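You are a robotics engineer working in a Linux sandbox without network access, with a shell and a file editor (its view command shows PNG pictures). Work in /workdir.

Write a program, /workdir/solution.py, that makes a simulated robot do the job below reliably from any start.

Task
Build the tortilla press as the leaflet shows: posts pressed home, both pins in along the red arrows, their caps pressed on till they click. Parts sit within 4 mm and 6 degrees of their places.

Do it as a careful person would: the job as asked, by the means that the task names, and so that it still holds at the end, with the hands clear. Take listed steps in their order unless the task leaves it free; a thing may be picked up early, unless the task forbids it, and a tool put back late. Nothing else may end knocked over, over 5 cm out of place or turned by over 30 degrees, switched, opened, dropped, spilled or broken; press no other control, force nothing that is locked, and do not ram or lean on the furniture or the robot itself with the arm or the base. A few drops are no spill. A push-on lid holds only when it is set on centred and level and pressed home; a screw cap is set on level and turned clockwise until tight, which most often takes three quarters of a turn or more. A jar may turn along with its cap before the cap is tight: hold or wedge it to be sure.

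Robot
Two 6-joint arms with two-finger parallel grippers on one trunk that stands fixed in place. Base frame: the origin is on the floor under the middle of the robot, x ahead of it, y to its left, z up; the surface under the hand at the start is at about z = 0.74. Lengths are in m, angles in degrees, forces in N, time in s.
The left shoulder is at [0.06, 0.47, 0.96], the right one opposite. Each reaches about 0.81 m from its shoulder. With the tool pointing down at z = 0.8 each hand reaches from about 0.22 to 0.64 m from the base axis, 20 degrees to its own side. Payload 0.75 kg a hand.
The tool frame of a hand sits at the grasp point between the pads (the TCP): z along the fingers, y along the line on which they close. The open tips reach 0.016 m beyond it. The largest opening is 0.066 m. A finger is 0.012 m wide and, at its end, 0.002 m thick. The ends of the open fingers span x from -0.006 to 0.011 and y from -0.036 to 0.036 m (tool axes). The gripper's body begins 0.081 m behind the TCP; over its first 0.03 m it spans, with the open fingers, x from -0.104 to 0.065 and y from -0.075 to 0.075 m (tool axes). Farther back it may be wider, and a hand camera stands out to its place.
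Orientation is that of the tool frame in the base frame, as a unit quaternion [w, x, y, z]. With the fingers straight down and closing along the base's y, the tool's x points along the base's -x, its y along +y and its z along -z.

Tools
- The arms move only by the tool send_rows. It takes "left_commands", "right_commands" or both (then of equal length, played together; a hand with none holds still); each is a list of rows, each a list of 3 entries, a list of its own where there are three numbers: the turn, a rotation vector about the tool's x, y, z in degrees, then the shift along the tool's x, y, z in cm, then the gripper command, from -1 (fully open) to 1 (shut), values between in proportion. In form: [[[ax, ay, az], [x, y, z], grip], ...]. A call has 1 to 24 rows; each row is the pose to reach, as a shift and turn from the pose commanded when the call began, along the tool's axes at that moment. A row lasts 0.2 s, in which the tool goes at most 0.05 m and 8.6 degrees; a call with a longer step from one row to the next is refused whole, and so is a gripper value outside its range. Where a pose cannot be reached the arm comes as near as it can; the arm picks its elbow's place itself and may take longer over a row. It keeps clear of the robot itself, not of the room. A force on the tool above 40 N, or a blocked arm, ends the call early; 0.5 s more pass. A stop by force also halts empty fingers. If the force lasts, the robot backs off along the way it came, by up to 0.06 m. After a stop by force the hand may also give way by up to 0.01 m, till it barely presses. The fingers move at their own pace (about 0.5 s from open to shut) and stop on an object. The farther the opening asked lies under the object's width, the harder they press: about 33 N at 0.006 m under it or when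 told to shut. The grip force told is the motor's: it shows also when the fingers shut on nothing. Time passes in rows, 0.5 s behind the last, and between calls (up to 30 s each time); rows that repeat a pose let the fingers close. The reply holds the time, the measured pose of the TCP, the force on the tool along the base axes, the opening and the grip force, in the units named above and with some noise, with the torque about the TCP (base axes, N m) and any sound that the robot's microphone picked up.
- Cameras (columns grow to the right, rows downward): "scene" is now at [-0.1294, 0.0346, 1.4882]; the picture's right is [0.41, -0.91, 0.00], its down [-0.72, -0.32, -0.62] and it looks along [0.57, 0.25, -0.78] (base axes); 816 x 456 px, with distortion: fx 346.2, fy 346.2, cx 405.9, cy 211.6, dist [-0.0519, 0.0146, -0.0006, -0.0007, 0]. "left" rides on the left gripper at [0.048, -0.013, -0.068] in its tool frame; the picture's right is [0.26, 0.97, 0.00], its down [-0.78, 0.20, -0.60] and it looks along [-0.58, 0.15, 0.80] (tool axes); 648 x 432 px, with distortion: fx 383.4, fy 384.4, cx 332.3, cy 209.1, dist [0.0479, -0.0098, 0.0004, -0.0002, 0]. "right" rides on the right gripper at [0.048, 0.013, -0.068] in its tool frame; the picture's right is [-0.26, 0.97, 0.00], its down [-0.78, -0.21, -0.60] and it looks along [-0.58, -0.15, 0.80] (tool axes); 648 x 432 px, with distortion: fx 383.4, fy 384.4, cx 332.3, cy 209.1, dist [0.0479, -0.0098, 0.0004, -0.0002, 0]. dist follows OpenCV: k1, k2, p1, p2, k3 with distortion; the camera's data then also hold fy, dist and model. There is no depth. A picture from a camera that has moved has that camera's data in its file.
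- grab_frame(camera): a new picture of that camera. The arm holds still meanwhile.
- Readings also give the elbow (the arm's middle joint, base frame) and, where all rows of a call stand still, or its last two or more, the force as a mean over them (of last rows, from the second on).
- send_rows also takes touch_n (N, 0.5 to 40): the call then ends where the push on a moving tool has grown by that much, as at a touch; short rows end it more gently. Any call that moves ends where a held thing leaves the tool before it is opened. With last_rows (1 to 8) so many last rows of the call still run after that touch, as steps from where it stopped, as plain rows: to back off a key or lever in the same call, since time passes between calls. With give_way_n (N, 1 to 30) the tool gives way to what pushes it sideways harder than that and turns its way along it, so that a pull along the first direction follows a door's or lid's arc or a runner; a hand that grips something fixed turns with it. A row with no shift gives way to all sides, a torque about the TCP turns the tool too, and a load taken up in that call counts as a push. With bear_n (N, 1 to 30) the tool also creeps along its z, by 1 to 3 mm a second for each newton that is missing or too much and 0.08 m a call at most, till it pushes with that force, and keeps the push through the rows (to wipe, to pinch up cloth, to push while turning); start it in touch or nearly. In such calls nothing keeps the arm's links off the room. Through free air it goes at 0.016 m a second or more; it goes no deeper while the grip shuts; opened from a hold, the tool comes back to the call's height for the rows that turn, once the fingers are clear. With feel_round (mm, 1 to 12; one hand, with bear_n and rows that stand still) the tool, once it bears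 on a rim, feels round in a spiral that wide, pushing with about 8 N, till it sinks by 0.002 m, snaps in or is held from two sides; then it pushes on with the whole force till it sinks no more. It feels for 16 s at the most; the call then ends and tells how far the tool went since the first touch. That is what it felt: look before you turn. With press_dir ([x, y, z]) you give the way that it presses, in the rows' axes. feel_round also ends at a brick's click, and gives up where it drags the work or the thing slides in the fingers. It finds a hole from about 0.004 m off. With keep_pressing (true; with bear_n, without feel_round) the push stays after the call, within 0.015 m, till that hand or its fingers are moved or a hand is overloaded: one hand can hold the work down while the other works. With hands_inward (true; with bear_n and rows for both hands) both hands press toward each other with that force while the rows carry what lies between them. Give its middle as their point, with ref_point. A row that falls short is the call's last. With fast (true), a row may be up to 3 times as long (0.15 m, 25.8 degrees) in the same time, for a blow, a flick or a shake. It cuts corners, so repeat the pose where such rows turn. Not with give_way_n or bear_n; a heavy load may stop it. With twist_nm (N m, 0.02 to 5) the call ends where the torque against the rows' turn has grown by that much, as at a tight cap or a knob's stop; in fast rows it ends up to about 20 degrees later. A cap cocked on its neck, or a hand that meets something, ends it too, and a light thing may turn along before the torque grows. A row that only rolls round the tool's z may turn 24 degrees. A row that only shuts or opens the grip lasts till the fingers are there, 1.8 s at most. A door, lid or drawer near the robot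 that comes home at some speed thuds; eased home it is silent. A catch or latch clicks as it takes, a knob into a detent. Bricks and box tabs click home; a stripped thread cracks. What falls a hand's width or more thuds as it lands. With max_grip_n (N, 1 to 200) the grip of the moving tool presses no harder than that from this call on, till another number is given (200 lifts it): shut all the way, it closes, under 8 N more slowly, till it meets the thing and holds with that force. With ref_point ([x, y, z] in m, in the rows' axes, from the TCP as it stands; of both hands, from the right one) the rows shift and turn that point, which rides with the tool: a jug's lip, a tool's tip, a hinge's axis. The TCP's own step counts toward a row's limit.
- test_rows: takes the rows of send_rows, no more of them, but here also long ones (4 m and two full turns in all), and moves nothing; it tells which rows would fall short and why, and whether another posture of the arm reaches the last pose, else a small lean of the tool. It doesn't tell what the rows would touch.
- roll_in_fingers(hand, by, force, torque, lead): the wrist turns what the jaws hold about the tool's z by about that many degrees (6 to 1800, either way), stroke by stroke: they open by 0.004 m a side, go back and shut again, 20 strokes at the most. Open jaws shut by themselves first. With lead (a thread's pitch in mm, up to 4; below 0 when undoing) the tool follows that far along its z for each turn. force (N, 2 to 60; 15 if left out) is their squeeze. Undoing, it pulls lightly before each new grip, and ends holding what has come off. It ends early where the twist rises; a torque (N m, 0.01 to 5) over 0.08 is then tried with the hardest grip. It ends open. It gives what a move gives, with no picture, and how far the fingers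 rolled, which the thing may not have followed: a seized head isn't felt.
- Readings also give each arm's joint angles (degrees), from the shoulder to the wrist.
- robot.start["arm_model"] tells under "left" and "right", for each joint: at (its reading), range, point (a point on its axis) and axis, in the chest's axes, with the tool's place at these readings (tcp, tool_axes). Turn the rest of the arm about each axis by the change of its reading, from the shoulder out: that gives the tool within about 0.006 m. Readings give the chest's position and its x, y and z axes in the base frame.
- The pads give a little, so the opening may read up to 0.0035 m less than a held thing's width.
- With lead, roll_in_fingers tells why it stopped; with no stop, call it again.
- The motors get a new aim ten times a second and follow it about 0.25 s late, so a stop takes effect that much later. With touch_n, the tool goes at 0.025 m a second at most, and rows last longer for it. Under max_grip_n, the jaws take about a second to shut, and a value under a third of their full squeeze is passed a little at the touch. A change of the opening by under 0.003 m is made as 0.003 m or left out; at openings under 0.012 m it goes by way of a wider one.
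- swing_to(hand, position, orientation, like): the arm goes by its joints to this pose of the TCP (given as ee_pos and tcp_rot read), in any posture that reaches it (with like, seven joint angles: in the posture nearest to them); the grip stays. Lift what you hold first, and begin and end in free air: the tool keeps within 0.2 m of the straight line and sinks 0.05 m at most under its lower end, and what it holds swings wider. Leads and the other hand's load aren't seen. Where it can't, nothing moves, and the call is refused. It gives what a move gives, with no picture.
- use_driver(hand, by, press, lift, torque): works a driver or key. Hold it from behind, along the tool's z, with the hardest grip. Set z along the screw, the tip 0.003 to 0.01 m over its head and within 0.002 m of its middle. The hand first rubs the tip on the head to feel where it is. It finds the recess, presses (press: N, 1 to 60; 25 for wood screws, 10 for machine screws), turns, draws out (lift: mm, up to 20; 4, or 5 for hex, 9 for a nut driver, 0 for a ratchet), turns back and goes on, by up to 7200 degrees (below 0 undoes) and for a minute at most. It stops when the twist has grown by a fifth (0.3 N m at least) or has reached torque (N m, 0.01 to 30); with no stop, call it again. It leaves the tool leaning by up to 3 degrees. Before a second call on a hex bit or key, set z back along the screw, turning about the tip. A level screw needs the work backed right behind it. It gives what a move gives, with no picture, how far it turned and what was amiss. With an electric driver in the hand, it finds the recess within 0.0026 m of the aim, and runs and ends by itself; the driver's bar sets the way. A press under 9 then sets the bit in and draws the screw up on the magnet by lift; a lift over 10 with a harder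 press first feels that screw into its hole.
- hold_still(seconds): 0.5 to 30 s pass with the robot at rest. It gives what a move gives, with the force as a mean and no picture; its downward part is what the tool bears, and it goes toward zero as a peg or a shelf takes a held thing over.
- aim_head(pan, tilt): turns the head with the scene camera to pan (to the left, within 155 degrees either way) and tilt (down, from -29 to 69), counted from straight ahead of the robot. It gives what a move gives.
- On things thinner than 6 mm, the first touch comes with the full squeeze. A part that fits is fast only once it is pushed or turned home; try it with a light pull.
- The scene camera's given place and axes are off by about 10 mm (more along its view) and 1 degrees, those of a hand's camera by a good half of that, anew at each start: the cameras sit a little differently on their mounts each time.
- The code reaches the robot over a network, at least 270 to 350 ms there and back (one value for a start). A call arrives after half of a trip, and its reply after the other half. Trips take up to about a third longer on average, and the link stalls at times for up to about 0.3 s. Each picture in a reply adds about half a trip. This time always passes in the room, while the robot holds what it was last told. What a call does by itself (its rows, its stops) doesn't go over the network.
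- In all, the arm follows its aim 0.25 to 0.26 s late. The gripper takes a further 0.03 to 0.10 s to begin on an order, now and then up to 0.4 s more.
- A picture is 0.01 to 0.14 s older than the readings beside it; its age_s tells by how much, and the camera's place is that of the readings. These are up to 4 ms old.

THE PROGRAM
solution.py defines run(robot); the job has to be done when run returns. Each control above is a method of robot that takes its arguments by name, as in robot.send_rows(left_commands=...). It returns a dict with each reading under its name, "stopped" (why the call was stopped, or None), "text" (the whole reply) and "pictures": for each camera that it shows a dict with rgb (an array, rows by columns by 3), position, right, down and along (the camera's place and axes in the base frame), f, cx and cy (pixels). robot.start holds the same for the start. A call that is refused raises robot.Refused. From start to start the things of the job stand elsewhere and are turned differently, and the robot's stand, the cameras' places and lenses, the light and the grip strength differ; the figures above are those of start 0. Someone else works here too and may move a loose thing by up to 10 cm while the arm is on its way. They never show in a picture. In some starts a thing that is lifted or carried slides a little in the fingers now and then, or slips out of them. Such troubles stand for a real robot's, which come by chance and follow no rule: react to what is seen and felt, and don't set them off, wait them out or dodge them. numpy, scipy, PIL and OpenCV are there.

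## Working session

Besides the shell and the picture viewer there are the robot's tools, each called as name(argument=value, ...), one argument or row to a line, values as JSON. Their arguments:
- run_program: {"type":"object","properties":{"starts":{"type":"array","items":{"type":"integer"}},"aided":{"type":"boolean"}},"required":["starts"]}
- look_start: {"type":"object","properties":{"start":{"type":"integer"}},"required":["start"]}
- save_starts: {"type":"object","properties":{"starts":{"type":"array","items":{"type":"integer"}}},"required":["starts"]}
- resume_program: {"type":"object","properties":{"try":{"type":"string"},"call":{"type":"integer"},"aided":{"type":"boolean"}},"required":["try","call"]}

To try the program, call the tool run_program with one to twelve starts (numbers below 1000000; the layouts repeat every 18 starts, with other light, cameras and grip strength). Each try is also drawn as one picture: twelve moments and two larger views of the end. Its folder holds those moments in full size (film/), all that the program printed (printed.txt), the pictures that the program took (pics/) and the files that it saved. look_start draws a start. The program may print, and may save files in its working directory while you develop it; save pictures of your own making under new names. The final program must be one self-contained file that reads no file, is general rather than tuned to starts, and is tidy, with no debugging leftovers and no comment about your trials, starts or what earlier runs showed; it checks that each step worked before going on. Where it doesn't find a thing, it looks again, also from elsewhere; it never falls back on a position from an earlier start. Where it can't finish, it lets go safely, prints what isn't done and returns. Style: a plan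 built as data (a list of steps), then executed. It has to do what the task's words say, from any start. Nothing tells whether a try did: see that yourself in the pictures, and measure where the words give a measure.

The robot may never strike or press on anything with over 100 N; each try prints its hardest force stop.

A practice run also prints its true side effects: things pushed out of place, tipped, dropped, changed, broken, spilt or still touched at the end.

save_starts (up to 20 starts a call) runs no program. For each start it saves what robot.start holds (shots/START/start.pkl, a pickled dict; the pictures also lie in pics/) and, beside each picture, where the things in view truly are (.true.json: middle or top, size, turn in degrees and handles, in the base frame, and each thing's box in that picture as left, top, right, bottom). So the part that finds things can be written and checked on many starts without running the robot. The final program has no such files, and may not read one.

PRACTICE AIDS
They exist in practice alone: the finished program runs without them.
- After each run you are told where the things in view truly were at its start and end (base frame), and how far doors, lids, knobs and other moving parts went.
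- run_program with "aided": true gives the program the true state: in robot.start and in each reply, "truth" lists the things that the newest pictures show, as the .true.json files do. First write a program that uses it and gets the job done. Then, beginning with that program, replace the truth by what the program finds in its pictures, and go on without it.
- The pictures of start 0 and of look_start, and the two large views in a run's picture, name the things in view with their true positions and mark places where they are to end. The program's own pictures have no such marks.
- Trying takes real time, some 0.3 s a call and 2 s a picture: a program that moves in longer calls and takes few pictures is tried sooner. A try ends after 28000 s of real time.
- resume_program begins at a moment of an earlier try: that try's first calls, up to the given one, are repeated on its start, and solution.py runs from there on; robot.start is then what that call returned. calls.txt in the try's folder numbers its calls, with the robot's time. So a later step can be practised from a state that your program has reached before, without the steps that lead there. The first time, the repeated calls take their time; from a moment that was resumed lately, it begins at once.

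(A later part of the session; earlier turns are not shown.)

run_program(
  starts=[224,226,228,229,230,231,232,233,216,217,218,219],
)

```text
start 224: the program ran to its end; ended at 1251 s after 663 calls; force stops 0; side effects: none; picture: runs/030_start224/film.png
truly, at the start (base frame, m): tortilla press base middle [0.498, -0.068, 0.757], turned -93.0 degrees; press plate middle [0.577, 0.131, 0.761], turned -88.0 degrees; lever middle [0.562, 0.302, 0.751], turned -71.0 degrees; steel pin middle [0.463, -0.326, 0.757], turned -28.0 degrees; steel pin middle [0.42, -0.303, 0.757], turned -28.0 degrees; short post middle [0.504, -0.2, 0.75], turned 179.0 degrees; short post middle [0.724, -0.287, 0.75], turned 95.0 degrees; tall post middle [0.617, -0.272, 0.75], turned 76.0 degrees; tall post middle [0.381, -0.231, 0.75], turned -158.0 degrees; red cap middle [0.418, -0.409, 0.756], turned -28.0 degrees; red cap middle [0.376, -0.386, 0.756], turned -28.0 degrees; pin rest middle [0.43, -0.338, 0.748], turned -118.0 degrees
truly, at the end (base frame, m): tortilla press base middle [0.397, 0.014, 0.756], turned -92.0 degrees; press plate middle [0.417, 0.014, 0.794], turned -92.0 degrees; lever middle [0.412, 0.014, 0.826], turned -91.0 degrees; steel pin middle [0.508, 0.01, 0.804], turned -2.0 degrees; steel pin middle [0.284, 0.016, 0.824], turned -2.0 degrees; short post middle [0.51, 0.04, 0.788], turned -92.0 degrees; short post middle [0.508, -0.018, 0.788], turned -92.0 degrees; tall post middle [0.286, 0.046, 0.797], turned -92.0 degrees; tall post middle [0.284, -0.012, 0.797], turned -92.0 degrees; red cap middle [0.507, -0.04, 0.804], turned -1.0 degrees; red cap middle [0.282, -0.034, 0.824], turned 178.0 degrees; pin rest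 middle [0.428, -0.338, 0.748], turned -119.0 degrees
The press is built.

start 226: the program ran to its end; ended at 1462 s after 750 calls; force stops 0; side effects: none; picture: runs/030_start226/film.png
truly, at the start (base frame, m): tortilla press base middle [0.542, -0.054, 0.757], turned -100.0 degrees; press plate middle [0.586, 0.206, 0.761], turned 156.0 degrees; lever middle [0.59, 0.388, 0.751], turned -83.0 degrees; steel pin middle [0.421, -0.265, 0.757], turned -17.0 degrees; steel pin middle [0.375, -0.251, 0.757], turned -17.0 degrees; short post middle [0.667, -0.348, 0.75], turned 13.0 degrees; short post middle [0.535, -0.339, 0.75], turned -1.0 degrees; tall post middle [0.529, -0.227, 0.75], turned 168.0 degrees; tall post middle [0.661, -0.244, 0.75], turned -156.0 degrees; red cap middle [0.394, -0.355, 0.756], turned -17.0 degrees; red cap middle [0.348, -0.341, 0.756], turned -17.0 degrees; pin rest middle [0.391, -0.283, 0.748], turned -107.0 degrees
truly, at the end (base frame, m): tortilla press base middle [0.414, -0.008, 0.757], turned -99.0 degrees; press plate middle [0.435, -0.01, 0.795], turned -99.0 degrees; lever middle [0.43, -0.011, 0.827], turned -99.0 degrees; steel pin middle [0.304, 0.009, 0.826], turned -9.0 degrees; steel pin middle [0.525, -0.025, 0.804], turned -9.0 degrees; short post middle [0.52, -0.054, 0.788], turned -99.0 degrees; short post middle [0.529, 0.003, 0.788], turned -99.0 degrees; tall post middle [0.308, 0.038, 0.799], turned 81.0 degrees; tall post middle [0.299, -0.019, 0.799], turned 81.0 degrees; red cap middle [0.296, -0.041, 0.826], turned 171.0 degrees; red cap middle [0.517, -0.075, 0.804], turned -9.0 degrees; pin rest middle [0.391, -0.284, 0.748], turned -107.0 degrees
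first tall post: the tall post slipped out of the right hand
plate: the plate is 0.1 mm short of its place and 2.4 mm aside
lever pin: the pin slipped out of the right hand
The press is built.

start 228: the program ran to its end; ended at 1123 s after 603 calls; force stops 0; side effects: none; picture: runs/030_start228/film.png
truly, at the start (base frame, m): tortilla press base middle [0.411, 0.021, 0.757], turned -91.0 degrees; press plate middle [0.496, 0.238, 0.761], turned -81.0 degrees; lever middle [0.51, 0.428, 0.751], turned -82.0 degrees; steel pin middle [0.412, -0.149, 0.757], turned 15.0 degrees; steel pin middle [0.366, -0.161, 0.757], turned 15.0 degrees; short post middle [0.492, -0.341, 0.75], turned 3.0 degrees; short post middle [0.385, -0.372, 0.75], turned 116.0 degrees; tall post middle [0.254, -0.166, 0.75], turned -77.0 degrees; tall post middle [0.665, -0.19, 0.75], turned 21.0 degrees; red cap middle [0.436, -0.24, 0.756], turned 15.0 degrees; red cap middle [0.39, -0.252, 0.756], turned 15.0 degrees; pin rest middle [0.396, -0.18, 0.748], turned -75.0 degrees
truly, at the end (base frame, m): tortilla press base middle [0.41, 0.02, 0.757], turned -90.0 degrees; press plate middle [0.431, 0.02, 0.795], turned -90.0 degrees; lever middle [0.426, 0.021, 0.827], turned -89.0 degrees; steel pin middle [0.298, 0.019, 0.826], turned 0.0 degrees; steel pin middle [0.522, 0.019, 0.804], turned -1.0 degrees; short post middle [0.522, -0.01, 0.788], turned -91.0 degrees; short post middle [0.522, 0.048, 0.788], turned -90.0 degrees; tall post middle [0.298, -0.009, 0.799], turned -91.0 degrees; tall post middle [0.298, 0.049, 0.799], turned -91.0 degrees; red cap middle [0.298, -0.031, 0.826], turned 180.0 degrees; red cap middle [0.522, -0.031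, 0.804], turned -1.0 degrees
first short post: the short post lies otherwise than expected
lever: the lever is -0.7 mm short of its place and 3.7 mm aside
The press is built.

start 229: the program ran to its end; ended at 1114 s after 592 calls; force stops 0; side effects: none; picture: runs/030_start229/film.png
truly, at the start (base frame, m): tortilla press base middle [0.376, -0.049, 0.757], turned -106.0 degrees; press plate middle [0.355, 0.207, 0.761], turned -98.0 degrees; lever middle [0.392, 0.418, 0.751], turned -62.0 degrees; steel pin middle [0.365, -0.259, 0.757], turned -6.0 degrees; steel pin middle [0.317, -0.254, 0.757], turned -6.0 degrees; short post middle [0.449, -0.247, 0.75], turned 167.0 degrees; short post middle [0.469, -0.45, 0.75], turned -171.0 degrees; tall post middle [0.361, -0.454, 0.75], turned -177.0 degrees; tall post middle [0.564, -0.284, 0.75], turned 131.0 degrees; red cap middle [0.354, -0.353, 0.756], turned -6.0 degrees; red cap middle [0.306, -0.347, 0.756], turned -6.0 degrees; pin rest middle [0.338, -0.282, 0.748], turned -96.0 degrees
truly, at the end (base frame, m): tortilla press base middle [0.379, -0.014, 0.757], turned -89.0 degrees; press plate middle [0.399, -0.013, 0.795], turned -89.0 degrees; lever middle [0.394, -0.014, 0.827], turned -88.0 degrees; steel pin middle [0.49, -0.013, 0.804], turned 1.0 degrees; steel pin middle [0.266, -0.018, 0.826], turned 2.0 degrees; short post middle [0.491, -0.041, 0.788], turned -89.0 degrees; short post middle [0.49, 0.017, 0.788], turned -89.0 degrees; tall post middle [0.266, 0.012, 0.799], turned -89.0 degrees; tall post middle [0.267, -0.046, 0.799], turned -89.0 degrees; red cap middle [0.268, -0.068, 0.826], turned 2.0 degrees; red cap middle [0.491, -0.063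, 0.804], turned 1.0 degrees; pin rest middle [0.336, -0.282, 0.748], turned -97.0 degrees
The press is built.

start 230: the program ran to its end; ended at 1252 s after 681 calls; force stops 0; side effects: none; picture: runs/030_start230/film.png
truly, at the start (base frame, m): tortilla press base middle [0.349, 0.084, 0.757], turned -93.0 degrees; press plate middle [0.392, 0.285, 0.761], turned -91.0 degrees; lever middle [0.419, 0.524, 0.751], turned -40.0 degrees; steel pin middle [0.285, -0.167, 0.757], turned 2.0 degrees; steel pin middle [0.237, -0.169, 0.757], turned 2.0 degrees; short post middle [0.578, -0.008, 0.75], turned 17.0 degrees; short post middle [0.323, -0.058, 0.75], turned 0.0 degrees; tall post middle [0.484, -0.212, 0.75], turned -19.0 degrees; tall post middle [0.43, -0.1, 0.75], turned -170.0 degrees; red cap middle [0.288, -0.261, 0.756], turned 2.0 degrees; red cap middle [0.24, -0.263, 0.756], turned 2.0 degrees; pin rest middle [0.263, -0.194, 0.748], turned -88.0 degrees
truly, at the end (base frame, m): tortilla press base middle [0.36, 0.008, 0.757], turned -90.0 degrees; press plate middle [0.381, 0.008, 0.795], turned -91.0 degrees; lever middle [0.376, 0.008, 0.827], turned -91.0 degrees; steel pin middle [0.473, 0.006, 0.804], turned -1.0 degrees; steel pin middle [0.249, 0.008, 0.826], turned -1.0 degrees; short post middle [0.472, -0.022, 0.788], turned -90.0 degrees; short post middle [0.473, 0.036, 0.788], turned -90.0 degrees; tall post middle [0.249, 0.038, 0.799], turned -91.0 degrees; tall post middle [0.248, -0.02, 0.799], turned 89.0 degrees; red cap middle [0.472, -0.044, 0.804], turned -1.0 degrees; red cap middle [0.249, -0.042, 0.826], turned 0.0 degrees; pin rest middle [0.261, -0.194, 0.748], turned -89.0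 degrees
bring the base within reach: the tall post lies otherwise than expected
The press is built.

start 231: the program ran to its end; ended at 90 s after 46 calls; force stops 0; side effects: none; picture: runs/030_start231/film.png
truly, at the start (base frame, m): tortilla press base middle [0.492, 0.063, 0.757], turned 98.0 degrees; press plate middle [0.489, 0.279, 0.761], turned -88.0 degrees; lever middle [0.478, 0.464, 0.751], turned -86.0 degrees; steel pin middle [0.352, -0.126, 0.757], turned 18.0 degrees; steel pin middle [0.306, -0.141, 0.757], turned 18.0 degrees; short post middle [0.514, -0.127, 0.75], turned 172.0 degrees; short post middle [0.495, -0.264, 0.75], turned -92.0 degrees; tall post middle [0.617, -0.255, 0.75], turned 128.0 degrees; tall post middle [0.411, -0.356, 0.75], turned -134.0 degrees; red cap middle [0.381, -0.215, 0.756], turned 18.0 degrees; red cap middle [0.336, -0.23, 0.756], turned 18.0 degrees; pin rest middle [0.338, -0.158, 0.748], turned -72.0 degrees
truly, at the end (base frame, m): tortilla press base middle [0.52, 0.001, 0.757], turned 97.0 degrees; press plate middle [0.489, 0.279, 0.761], turned -88.0 degrees; lever middle [0.478, 0.464, 0.751], turned -86.0 degrees; steel pin middle [0.352, -0.126, 0.757], turned 18.0 degrees; steel pin middle [0.306, -0.141, 0.757], turned 18.0 degrees; short post middle [0.514, -0.127, 0.75], turned 172.0 degrees; short post middle [0.495, -0.264, 0.75], turned -92.0 degrees; tall post middle [0.617, -0.255, 0.75], turned 128.0 degrees; tall post middle [0.411, -0.356, 0.75], turned -134.0 degrees; red cap middle [0.381, -0.215, 0.756], turned 18.0 degrees; red cap middle [0.336, -0.23, 0.756], turned 18.0 degrees
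bring the base within reach: the base is not where it was
bring the base within reach: the base is not where it was
bring the base within reach: the base is not where it was
bring the base within reach: the base is not where it was
bring the base within reach: the base is not where it was
bring the base within reach: the base is not where it was
bring the base within reach: the base is not where it was
Not done: bring the base within reach, first short post, second short post, first tall post, second tall post, plate, plate pin, plate cap, lever, lever pin, lever cap, look the press over

start 232: the program ran to its end; ended at 701 s after 354 calls; force stops 0; side effects: none; picture: runs/030_start232/film.png
truly, at the start (base frame, m): tortilla press base middle [0.402, 0.14, 0.757], turned 90.0 degrees; press plate middle [0.451, 0.35, 0.761], turned -86.0 degrees; lever middle [0.353, 0.522, 0.751], turned -77.0 degrees; steel pin middle [0.396, -0.087, 0.757], turned -15.0 degrees; steel pin middle [0.349, -0.074, 0.757], turned -15.0 degrees; short post middle [0.535, -0.019, 0.75], turned -42.0 degrees; short post middle [0.549, -0.164, 0.75], turned 124.0 degrees; tall post middle [0.254, -0.047, 0.75], turned -100.0 degrees; tall post middle [0.433, -0.257, 0.75], turned 161.0 degrees; red cap middle [0.371, -0.178, 0.756], turned -15.0 degrees; red cap middle [0.325, -0.165, 0.756], turned -15.0 degrees; pin rest middle [0.366, -0.106, 0.748], turned -105.0 degrees
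truly, at the end (base frame, m): tortilla press base middle [0.399, 0.09, 0.757], turned 97.0 degrees; press plate middle [0.451, 0.35, 0.761], turned -86.0 degrees; lever middle [0.353, 0.522, 0.751], turned -77.0 degrees; steel pin middle [0.396, -0.087, 0.757], turned -15.0 degrees; steel pin middle [0.349, -0.074, 0.757], turned -15.0 degrees; short post middle [0.291, 0.048, 0.788], turned -84.0 degrees; short post middle [0.284, 0.106, 0.788], turned -83.0 degrees; tall post middle [0.507, 0.132, 0.799], turned -83.0 degrees; tall post middle [0.265, 0.361, 0.785], turned -179.0 degrees; red cap middle [0.371, -0.178, 0.756], turned -15.0 degrees; red cap middle [0.325, -0.165, 0.756], turned -15.0 degrees
first short post: the short post lies otherwise than expected
second tall post: the tall post is not where it should be
second tall post: the tall post is not where it should be
second tall post: the tall post is not where it should be
second tall post: the tall post is not where it should be
second tall post: the tall post is not where it should be
second tall post: the tall post is not where it should be
second tall post: the tall post is not where it should be
Not done: second tall post, plate, plate pin, plate cap, lever, lever pin, lever cap, look the press over

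start 233: the program ran to its end; ended at 1234 s after 675 calls; force stops 0; side effects: none; picture: runs/030_start233/film.png
truly, at the start (base frame, m): tortilla press base middle [0.434, -0.102, 0.757], turned -97.0 degrees; press plate middle [0.428, 0.142, 0.761], turned -98.0 degrees; lever middle [0.422, 0.318, 0.751], turned -74.0 degrees; steel pin middle [0.398, -0.284, 0.757], turned 4.0 degrees; steel pin middle [0.35, -0.287, 0.757], turned 4.0 degrees; short post middle [0.638, -0.157, 0.75], turned 171.0 degrees; short post middle [0.501, -0.346, 0.75], turned -32.0 degrees; tall post middle [0.612, -0.407, 0.75], turned 14.0 degrees; tall post middle [0.362, -0.475, 0.75], turned 58.0 degrees; red cap middle [0.404, -0.378, 0.756], turned 4.0 degrees; red cap middle [0.357, -0.381, 0.756], turned 4.0 degrees; pin rest middle [0.376, -0.312, 0.748], turned -86.0 degrees
truly, at the end (base frame, m): tortilla press base middle [0.384, -0.037, 0.757], turned -95.0 degrees; press plate middle [0.404, -0.039, 0.795], turned -95.0 degrees; lever middle [0.398, -0.039, 0.827], turned -95.0 degrees; steel pin middle [0.494, -0.047, 0.804], turned -5.0 degrees; steel pin middle [0.272, -0.028, 0.826], turned -5.0 degrees; short post middle [0.492, -0.076, 0.788], turned -95.0 degrees; short post middle [0.498, -0.019, 0.788], turned -95.0 degrees; tall post middle [0.275, 0.002, 0.799], turned -95.0 degrees; tall post middle [0.269, -0.056, 0.799], turned -95.0 degrees; red cap middle [0.49, -0.096, 0.804], turned -5.0 degrees; red cap middle [0.267, -0.078, 0.826], turned 175.0 degrees; pin rest middle [0.375, -0.312, 0.748], turned -87.0 degrees
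first tall post: the tall post lies otherwise than expected
The press is built.

start 216: the program ran to its end; ended at 1236 s after 636 calls; force stops 0; side effects: none; picture: runs/030_start216/film.png
truly, at the start (base frame, m): tortilla press base middle [0.431, 0.035, 0.757], turned 83.0 degrees; press plate middle [0.4, 0.247, 0.761], turned -95.0 degrees; lever middle [0.408, 0.379, 0.751], turned -89.0 degrees; steel pin middle [0.345, -0.168, 0.757], turned -2.0 degrees; steel pin middle [0.297, -0.167, 0.757], turned -2.0 degrees; short post middle [0.732, -0.209, 0.75], turned 130.0 degrees; short post middle [0.659, -0.152, 0.75], turned -94.0 degrees; tall post middle [0.468, -0.162, 0.75], turned 30.0 degrees; tall post middle [0.474, -0.253, 0.75], turned -153.0 degrees; red cap middle [0.342, -0.262, 0.756], turned -2.0 degrees; red cap middle [0.294, -0.261, 0.756], turned -2.0 degrees; pin rest middle [0.321, -0.193, 0.748], turned -92.0 degrees
truly, at the end (base frame, m): tortilla press base middle [0.382, 0.012, 0.757], turned 97.0 degrees; press plate middle [0.36, 0.011, 0.795], turned 97.0 degrees; lever middle [0.367, 0.009, 0.827], turned 97.0 degrees; steel pin middle [0.27, 0.0, 0.804], turned -173.0 degrees; steel pin middle [0.493, 0.026, 0.826], turned 7.0 degrees; short post middle [0.274, -0.03, 0.788], turned -83.0 degrees; short post middle [0.267, 0.028, 0.788], turned -84.0 degrees; tall post middle [0.49, 0.054, 0.799], turned -83.0 degrees; tall post middle [0.496, -0.004, 0.799], turned -83.0 degrees; red cap middle [0.486, 0.075, 0.826], turned 7.0 degrees; red cap middle [0.264, 0.049, 0.804], turned 7.0 degrees; pin rest middle [0.319, -0.194, 0.748], turned -92.0 degrees
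The press is built.

start 217: the program ran to its end; ended at 1139 s after 628 calls; force stops 0; side effects: none; picture: runs/030_start217/film.png
truly, at the start (base frame, m): tortilla press base middle [0.349, -0.064, 0.757], turned -94.0 degrees; press plate middle [0.358, 0.216, 0.761], turned -68.0 degrees; lever middle [0.41, 0.444, 0.751], turned 115.0 degrees; steel pin middle [0.294, -0.268, 0.757], turned -6.0 degrees; steel pin middle [0.246, -0.263, 0.757], turned -6.0 degrees; short post middle [0.395, -0.36, 0.75], turned 118.0 degrees; short post middle [0.331, -0.473, 0.75], turned -136.0 degrees; tall post middle [0.411, -0.258, 0.75], turned -28.0 degrees; tall post middle [0.656, -0.211, 0.75], turned -18.0 degrees; red cap middle [0.284, -0.362, 0.756], turned -6.0 degrees; red cap middle [0.236, -0.356, 0.756], turned -6.0 degrees; pin rest middle [0.268, -0.292, 0.748], turned -96.0 degrees; leaflet middle [0.712, 0.088, 0.873], turned -89.0 degrees
truly, at the end (base frame, m): tortilla press base middle [0.378, -0.007, 0.757], turned -90.0 degrees; press plate middle [0.399, -0.006, 0.795], turned -90.0 degrees; lever middle [0.393, -0.008, 0.827], turned -90.0 degrees; steel pin middle [0.49, -0.008, 0.804], turned -1.0 degrees; steel pin middle [0.266, -0.007, 0.826], turned -1.0 degrees; short post middle [0.49, 0.022, 0.788], turned -91.0 degrees; short post middle [0.49, -0.036, 0.788], turned -91.0 degrees; tall post middle [0.266, 0.023, 0.799], turned -90.0 degrees; tall post middle [0.266, -0.035, 0.799], turned -90.0 degrees; red cap middle [0.489, -0.058, 0.804], turned -1.0 degrees; red cap middle [0.265, -0.057, 0.826], turned 0.0 degrees; pin rest middle [0.266, -0.292, 0.748], turned -96.0 degrees
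first tall post: the tall post lies otherwise than expected
The press is built.

start 218: the program ran to its end; ended at 1180 s after 611 calls; force stops 0; side effects: none; picture: runs/030_start218/film.png
truly, at the start (base frame, m): tortilla press base middle [0.358, 0.042, 0.757], turned -91.0 degrees; press plate middle [0.419, 0.237, 0.761], turned -91.0 degrees; lever middle [0.42, 0.402, 0.751], turned 84.0 degrees; steel pin middle [0.282, -0.194, 0.757], turned 15.0 degrees; steel pin middle [0.235, -0.206, 0.757], turned 15.0 degrees; short post middle [0.399, -0.195, 0.75], turned -126.0 degrees; short post middle [0.504, -0.246, 0.75], turned -83.0 degrees; tall post middle [0.412, -0.303, 0.75], turned 149.0 degrees; tall post middle [0.472, -0.114, 0.75], turned -67.0 degrees; red cap middle [0.306, -0.285, 0.756], turned 15.0 degrees; red cap middle [0.259, -0.297, 0.756], turned 15.0 degrees; pin rest middle [0.266, -0.225, 0.748], turned -75.0 degrees
truly, at the end (base frame, m): tortilla press base middle [0.379, 0.017, 0.757], turned -103.0 degrees; press plate middle [0.4, 0.013, 0.795], turned -103.0 degrees; lever middle [0.394, 0.014, 0.827], turned -103.0 degrees; steel pin middle [0.488, -0.008, 0.804], turned -13.0 degrees; steel pin middle [0.27, 0.04, 0.826], turned -13.0 degrees; short post middle [0.482, -0.036, 0.788], turned -103.0 degrees; short post middle [0.495, 0.021, 0.788], turned -103.0 degrees; tall post middle [0.264, 0.013, 0.799], turned -103.0 degrees; tall post middle [0.276, 0.069, 0.799], turned -102.0 degrees; red cap middle [0.477, -0.057, 0.804], turned -13.0 degrees; red cap middle [0.259, -0.009, 0.826], turned 167.0 degrees; pin rest middle [0.264, -0.226, 0.748], turned -76.0 degrees
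The press is built.

start 219: the program ran to its end; ended at 1297 s after 659 calls; force stops 0; side effects: none; picture: runs/030_start219/film.png
truly, at the start (base frame, m): tortilla press base middle [0.464, -0.011, 0.757], turned 88.0 degrees; press plate middle [0.442, 0.198, 0.761], turned -84.0 degrees; lever middle [0.384, 0.368, 0.751], turned -91.0 degrees; steel pin middle [0.36, -0.283, 0.757], turned 19.0 degrees; steel pin middle [0.315, -0.299, 0.757], turned 19.0 degrees; short post middle [0.217, 0.022, 0.75], turned -86.0 degrees; short post middle [0.559, -0.307, 0.75], turned -148.0 degrees; tall post middle [0.259, -0.142, 0.75], turned 18.0 degrees; tall post middle [0.498, -0.185, 0.75], turned 96.0 degrees; red cap middle [0.391, -0.372, 0.756], turned 19.0 degrees; red cap middle [0.345, -0.388, 0.756], turned 19.0 degrees; pin rest middle [0.346, -0.315, 0.748], turned -71.0 degrees; leaflet middle [0.732, -0.001, 0.873], turned -90.0 degrees
truly, at the end (base frame, m): tortilla press base middle [0.383, -0.005, 0.757], turned 84.0 degrees; press plate middle [0.363, -0.002, 0.795], turned 84.0 degrees; lever middle [0.368, -0.004, 0.827], turned 84.0 degrees; steel pin middle [0.272, 0.007, 0.804], turned 174.0 degrees; steel pin middle [0.495, -0.016, 0.826], turned -7.0 degrees; short post middle [0.269, -0.022, 0.788], turned 84.0 degrees; short post middle [0.275, 0.036, 0.788], turned -96.0 degrees; tall post middle [0.492, -0.046, 0.799], turned -96.0 degrees; tall post middle [0.498, 0.012, 0.799], turned -96.0 degrees; red cap middle [0.278, 0.057, 0.804], turned -6.0 degrees; red cap middle [0.5, 0.033, 0.826], turned 173.0 degrees; pin rest middle [0.344, -0.316, 0.748], turned -72.0 degrees
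The press is built.
```

```bash
cd /workdir && ls runs/030_start231 runs/030_start231/pics | head -80 && cut -c1-220 runs/030_start231/calls.txt | head -60
```

```text
runs/030_start231:
calls.txt
film
film.png
pics
printed.txt
solution.py

runs/030_start231/pics:
000_left.json
000_left.png
000_right.json
000_right.png
000_scene.json
000_scene.png
005_scene.json
005_scene.png
008_left.json
008_left.png
010_left.json
010_left.png
013_left.json
013_left.png
017_right.json
017_right.png
019_right.json
019_right.png
022_right.json
022_right.png
024_scene.json
024_scene.png
028_left.json
028_left.png
030_left.json
030_left.png
038_left.json
038_left.png
042_left.json
042_left.png
045_left.json
045_left.png
049_left.json
049_left.png
053_left.json
053_left.png
057_left.json
057_left.png
1 2.6 s swing_to
2 4.5 s swing_to
3 5.9 s aim_head
4 6.6 s grab_frame
5 17.9 s swing_to
6 18.2 s grab_frame
7 21.4 s swing_to
8 21.7 s grab_frame
9 25.1 s swing_to
10 25.4 s grab_frame
11 28.2 s swing_to
12 30.7 s swing_to
13 30.9 s grab_frame
14 33.5 s swing_to
15 33.8 s grab_frame
16 36.4 s swing_to
17 36.7 s grab_frame
18 39.7 s swing_to
19 39.9 s grab_frame
20 43.9 s send_rows
21 46.5 s swing_to
22 46.8 s grab_frame
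23 49.6 s send_rows
24 49.9 s grab_frame
25 53.1 s send_rows
26 55.5 s send_rows
27 57.6 s send_rows
28 60.0 s send_rows
29 61.0 s swing_to
30 61.3 s grab_frame
31 64.8 s send_rows
32 65.8 s swing_to
33 66.1 s grab_frame
34 69.6 s send_rows
35 70.6 s swing_to
36 70.9 s grab_frame
37 74.5 s send_rows
38 75.5 s swing_to
39 75.8 s grab_frame
40 79.3 s send_rows
41 80.3 s swing_to
42 80.6 s grab_frame
43 84.1 s send_rows
44 85.1 s swing_to
45 85.4 s grab_frame
46 89.4 s swing_to
```

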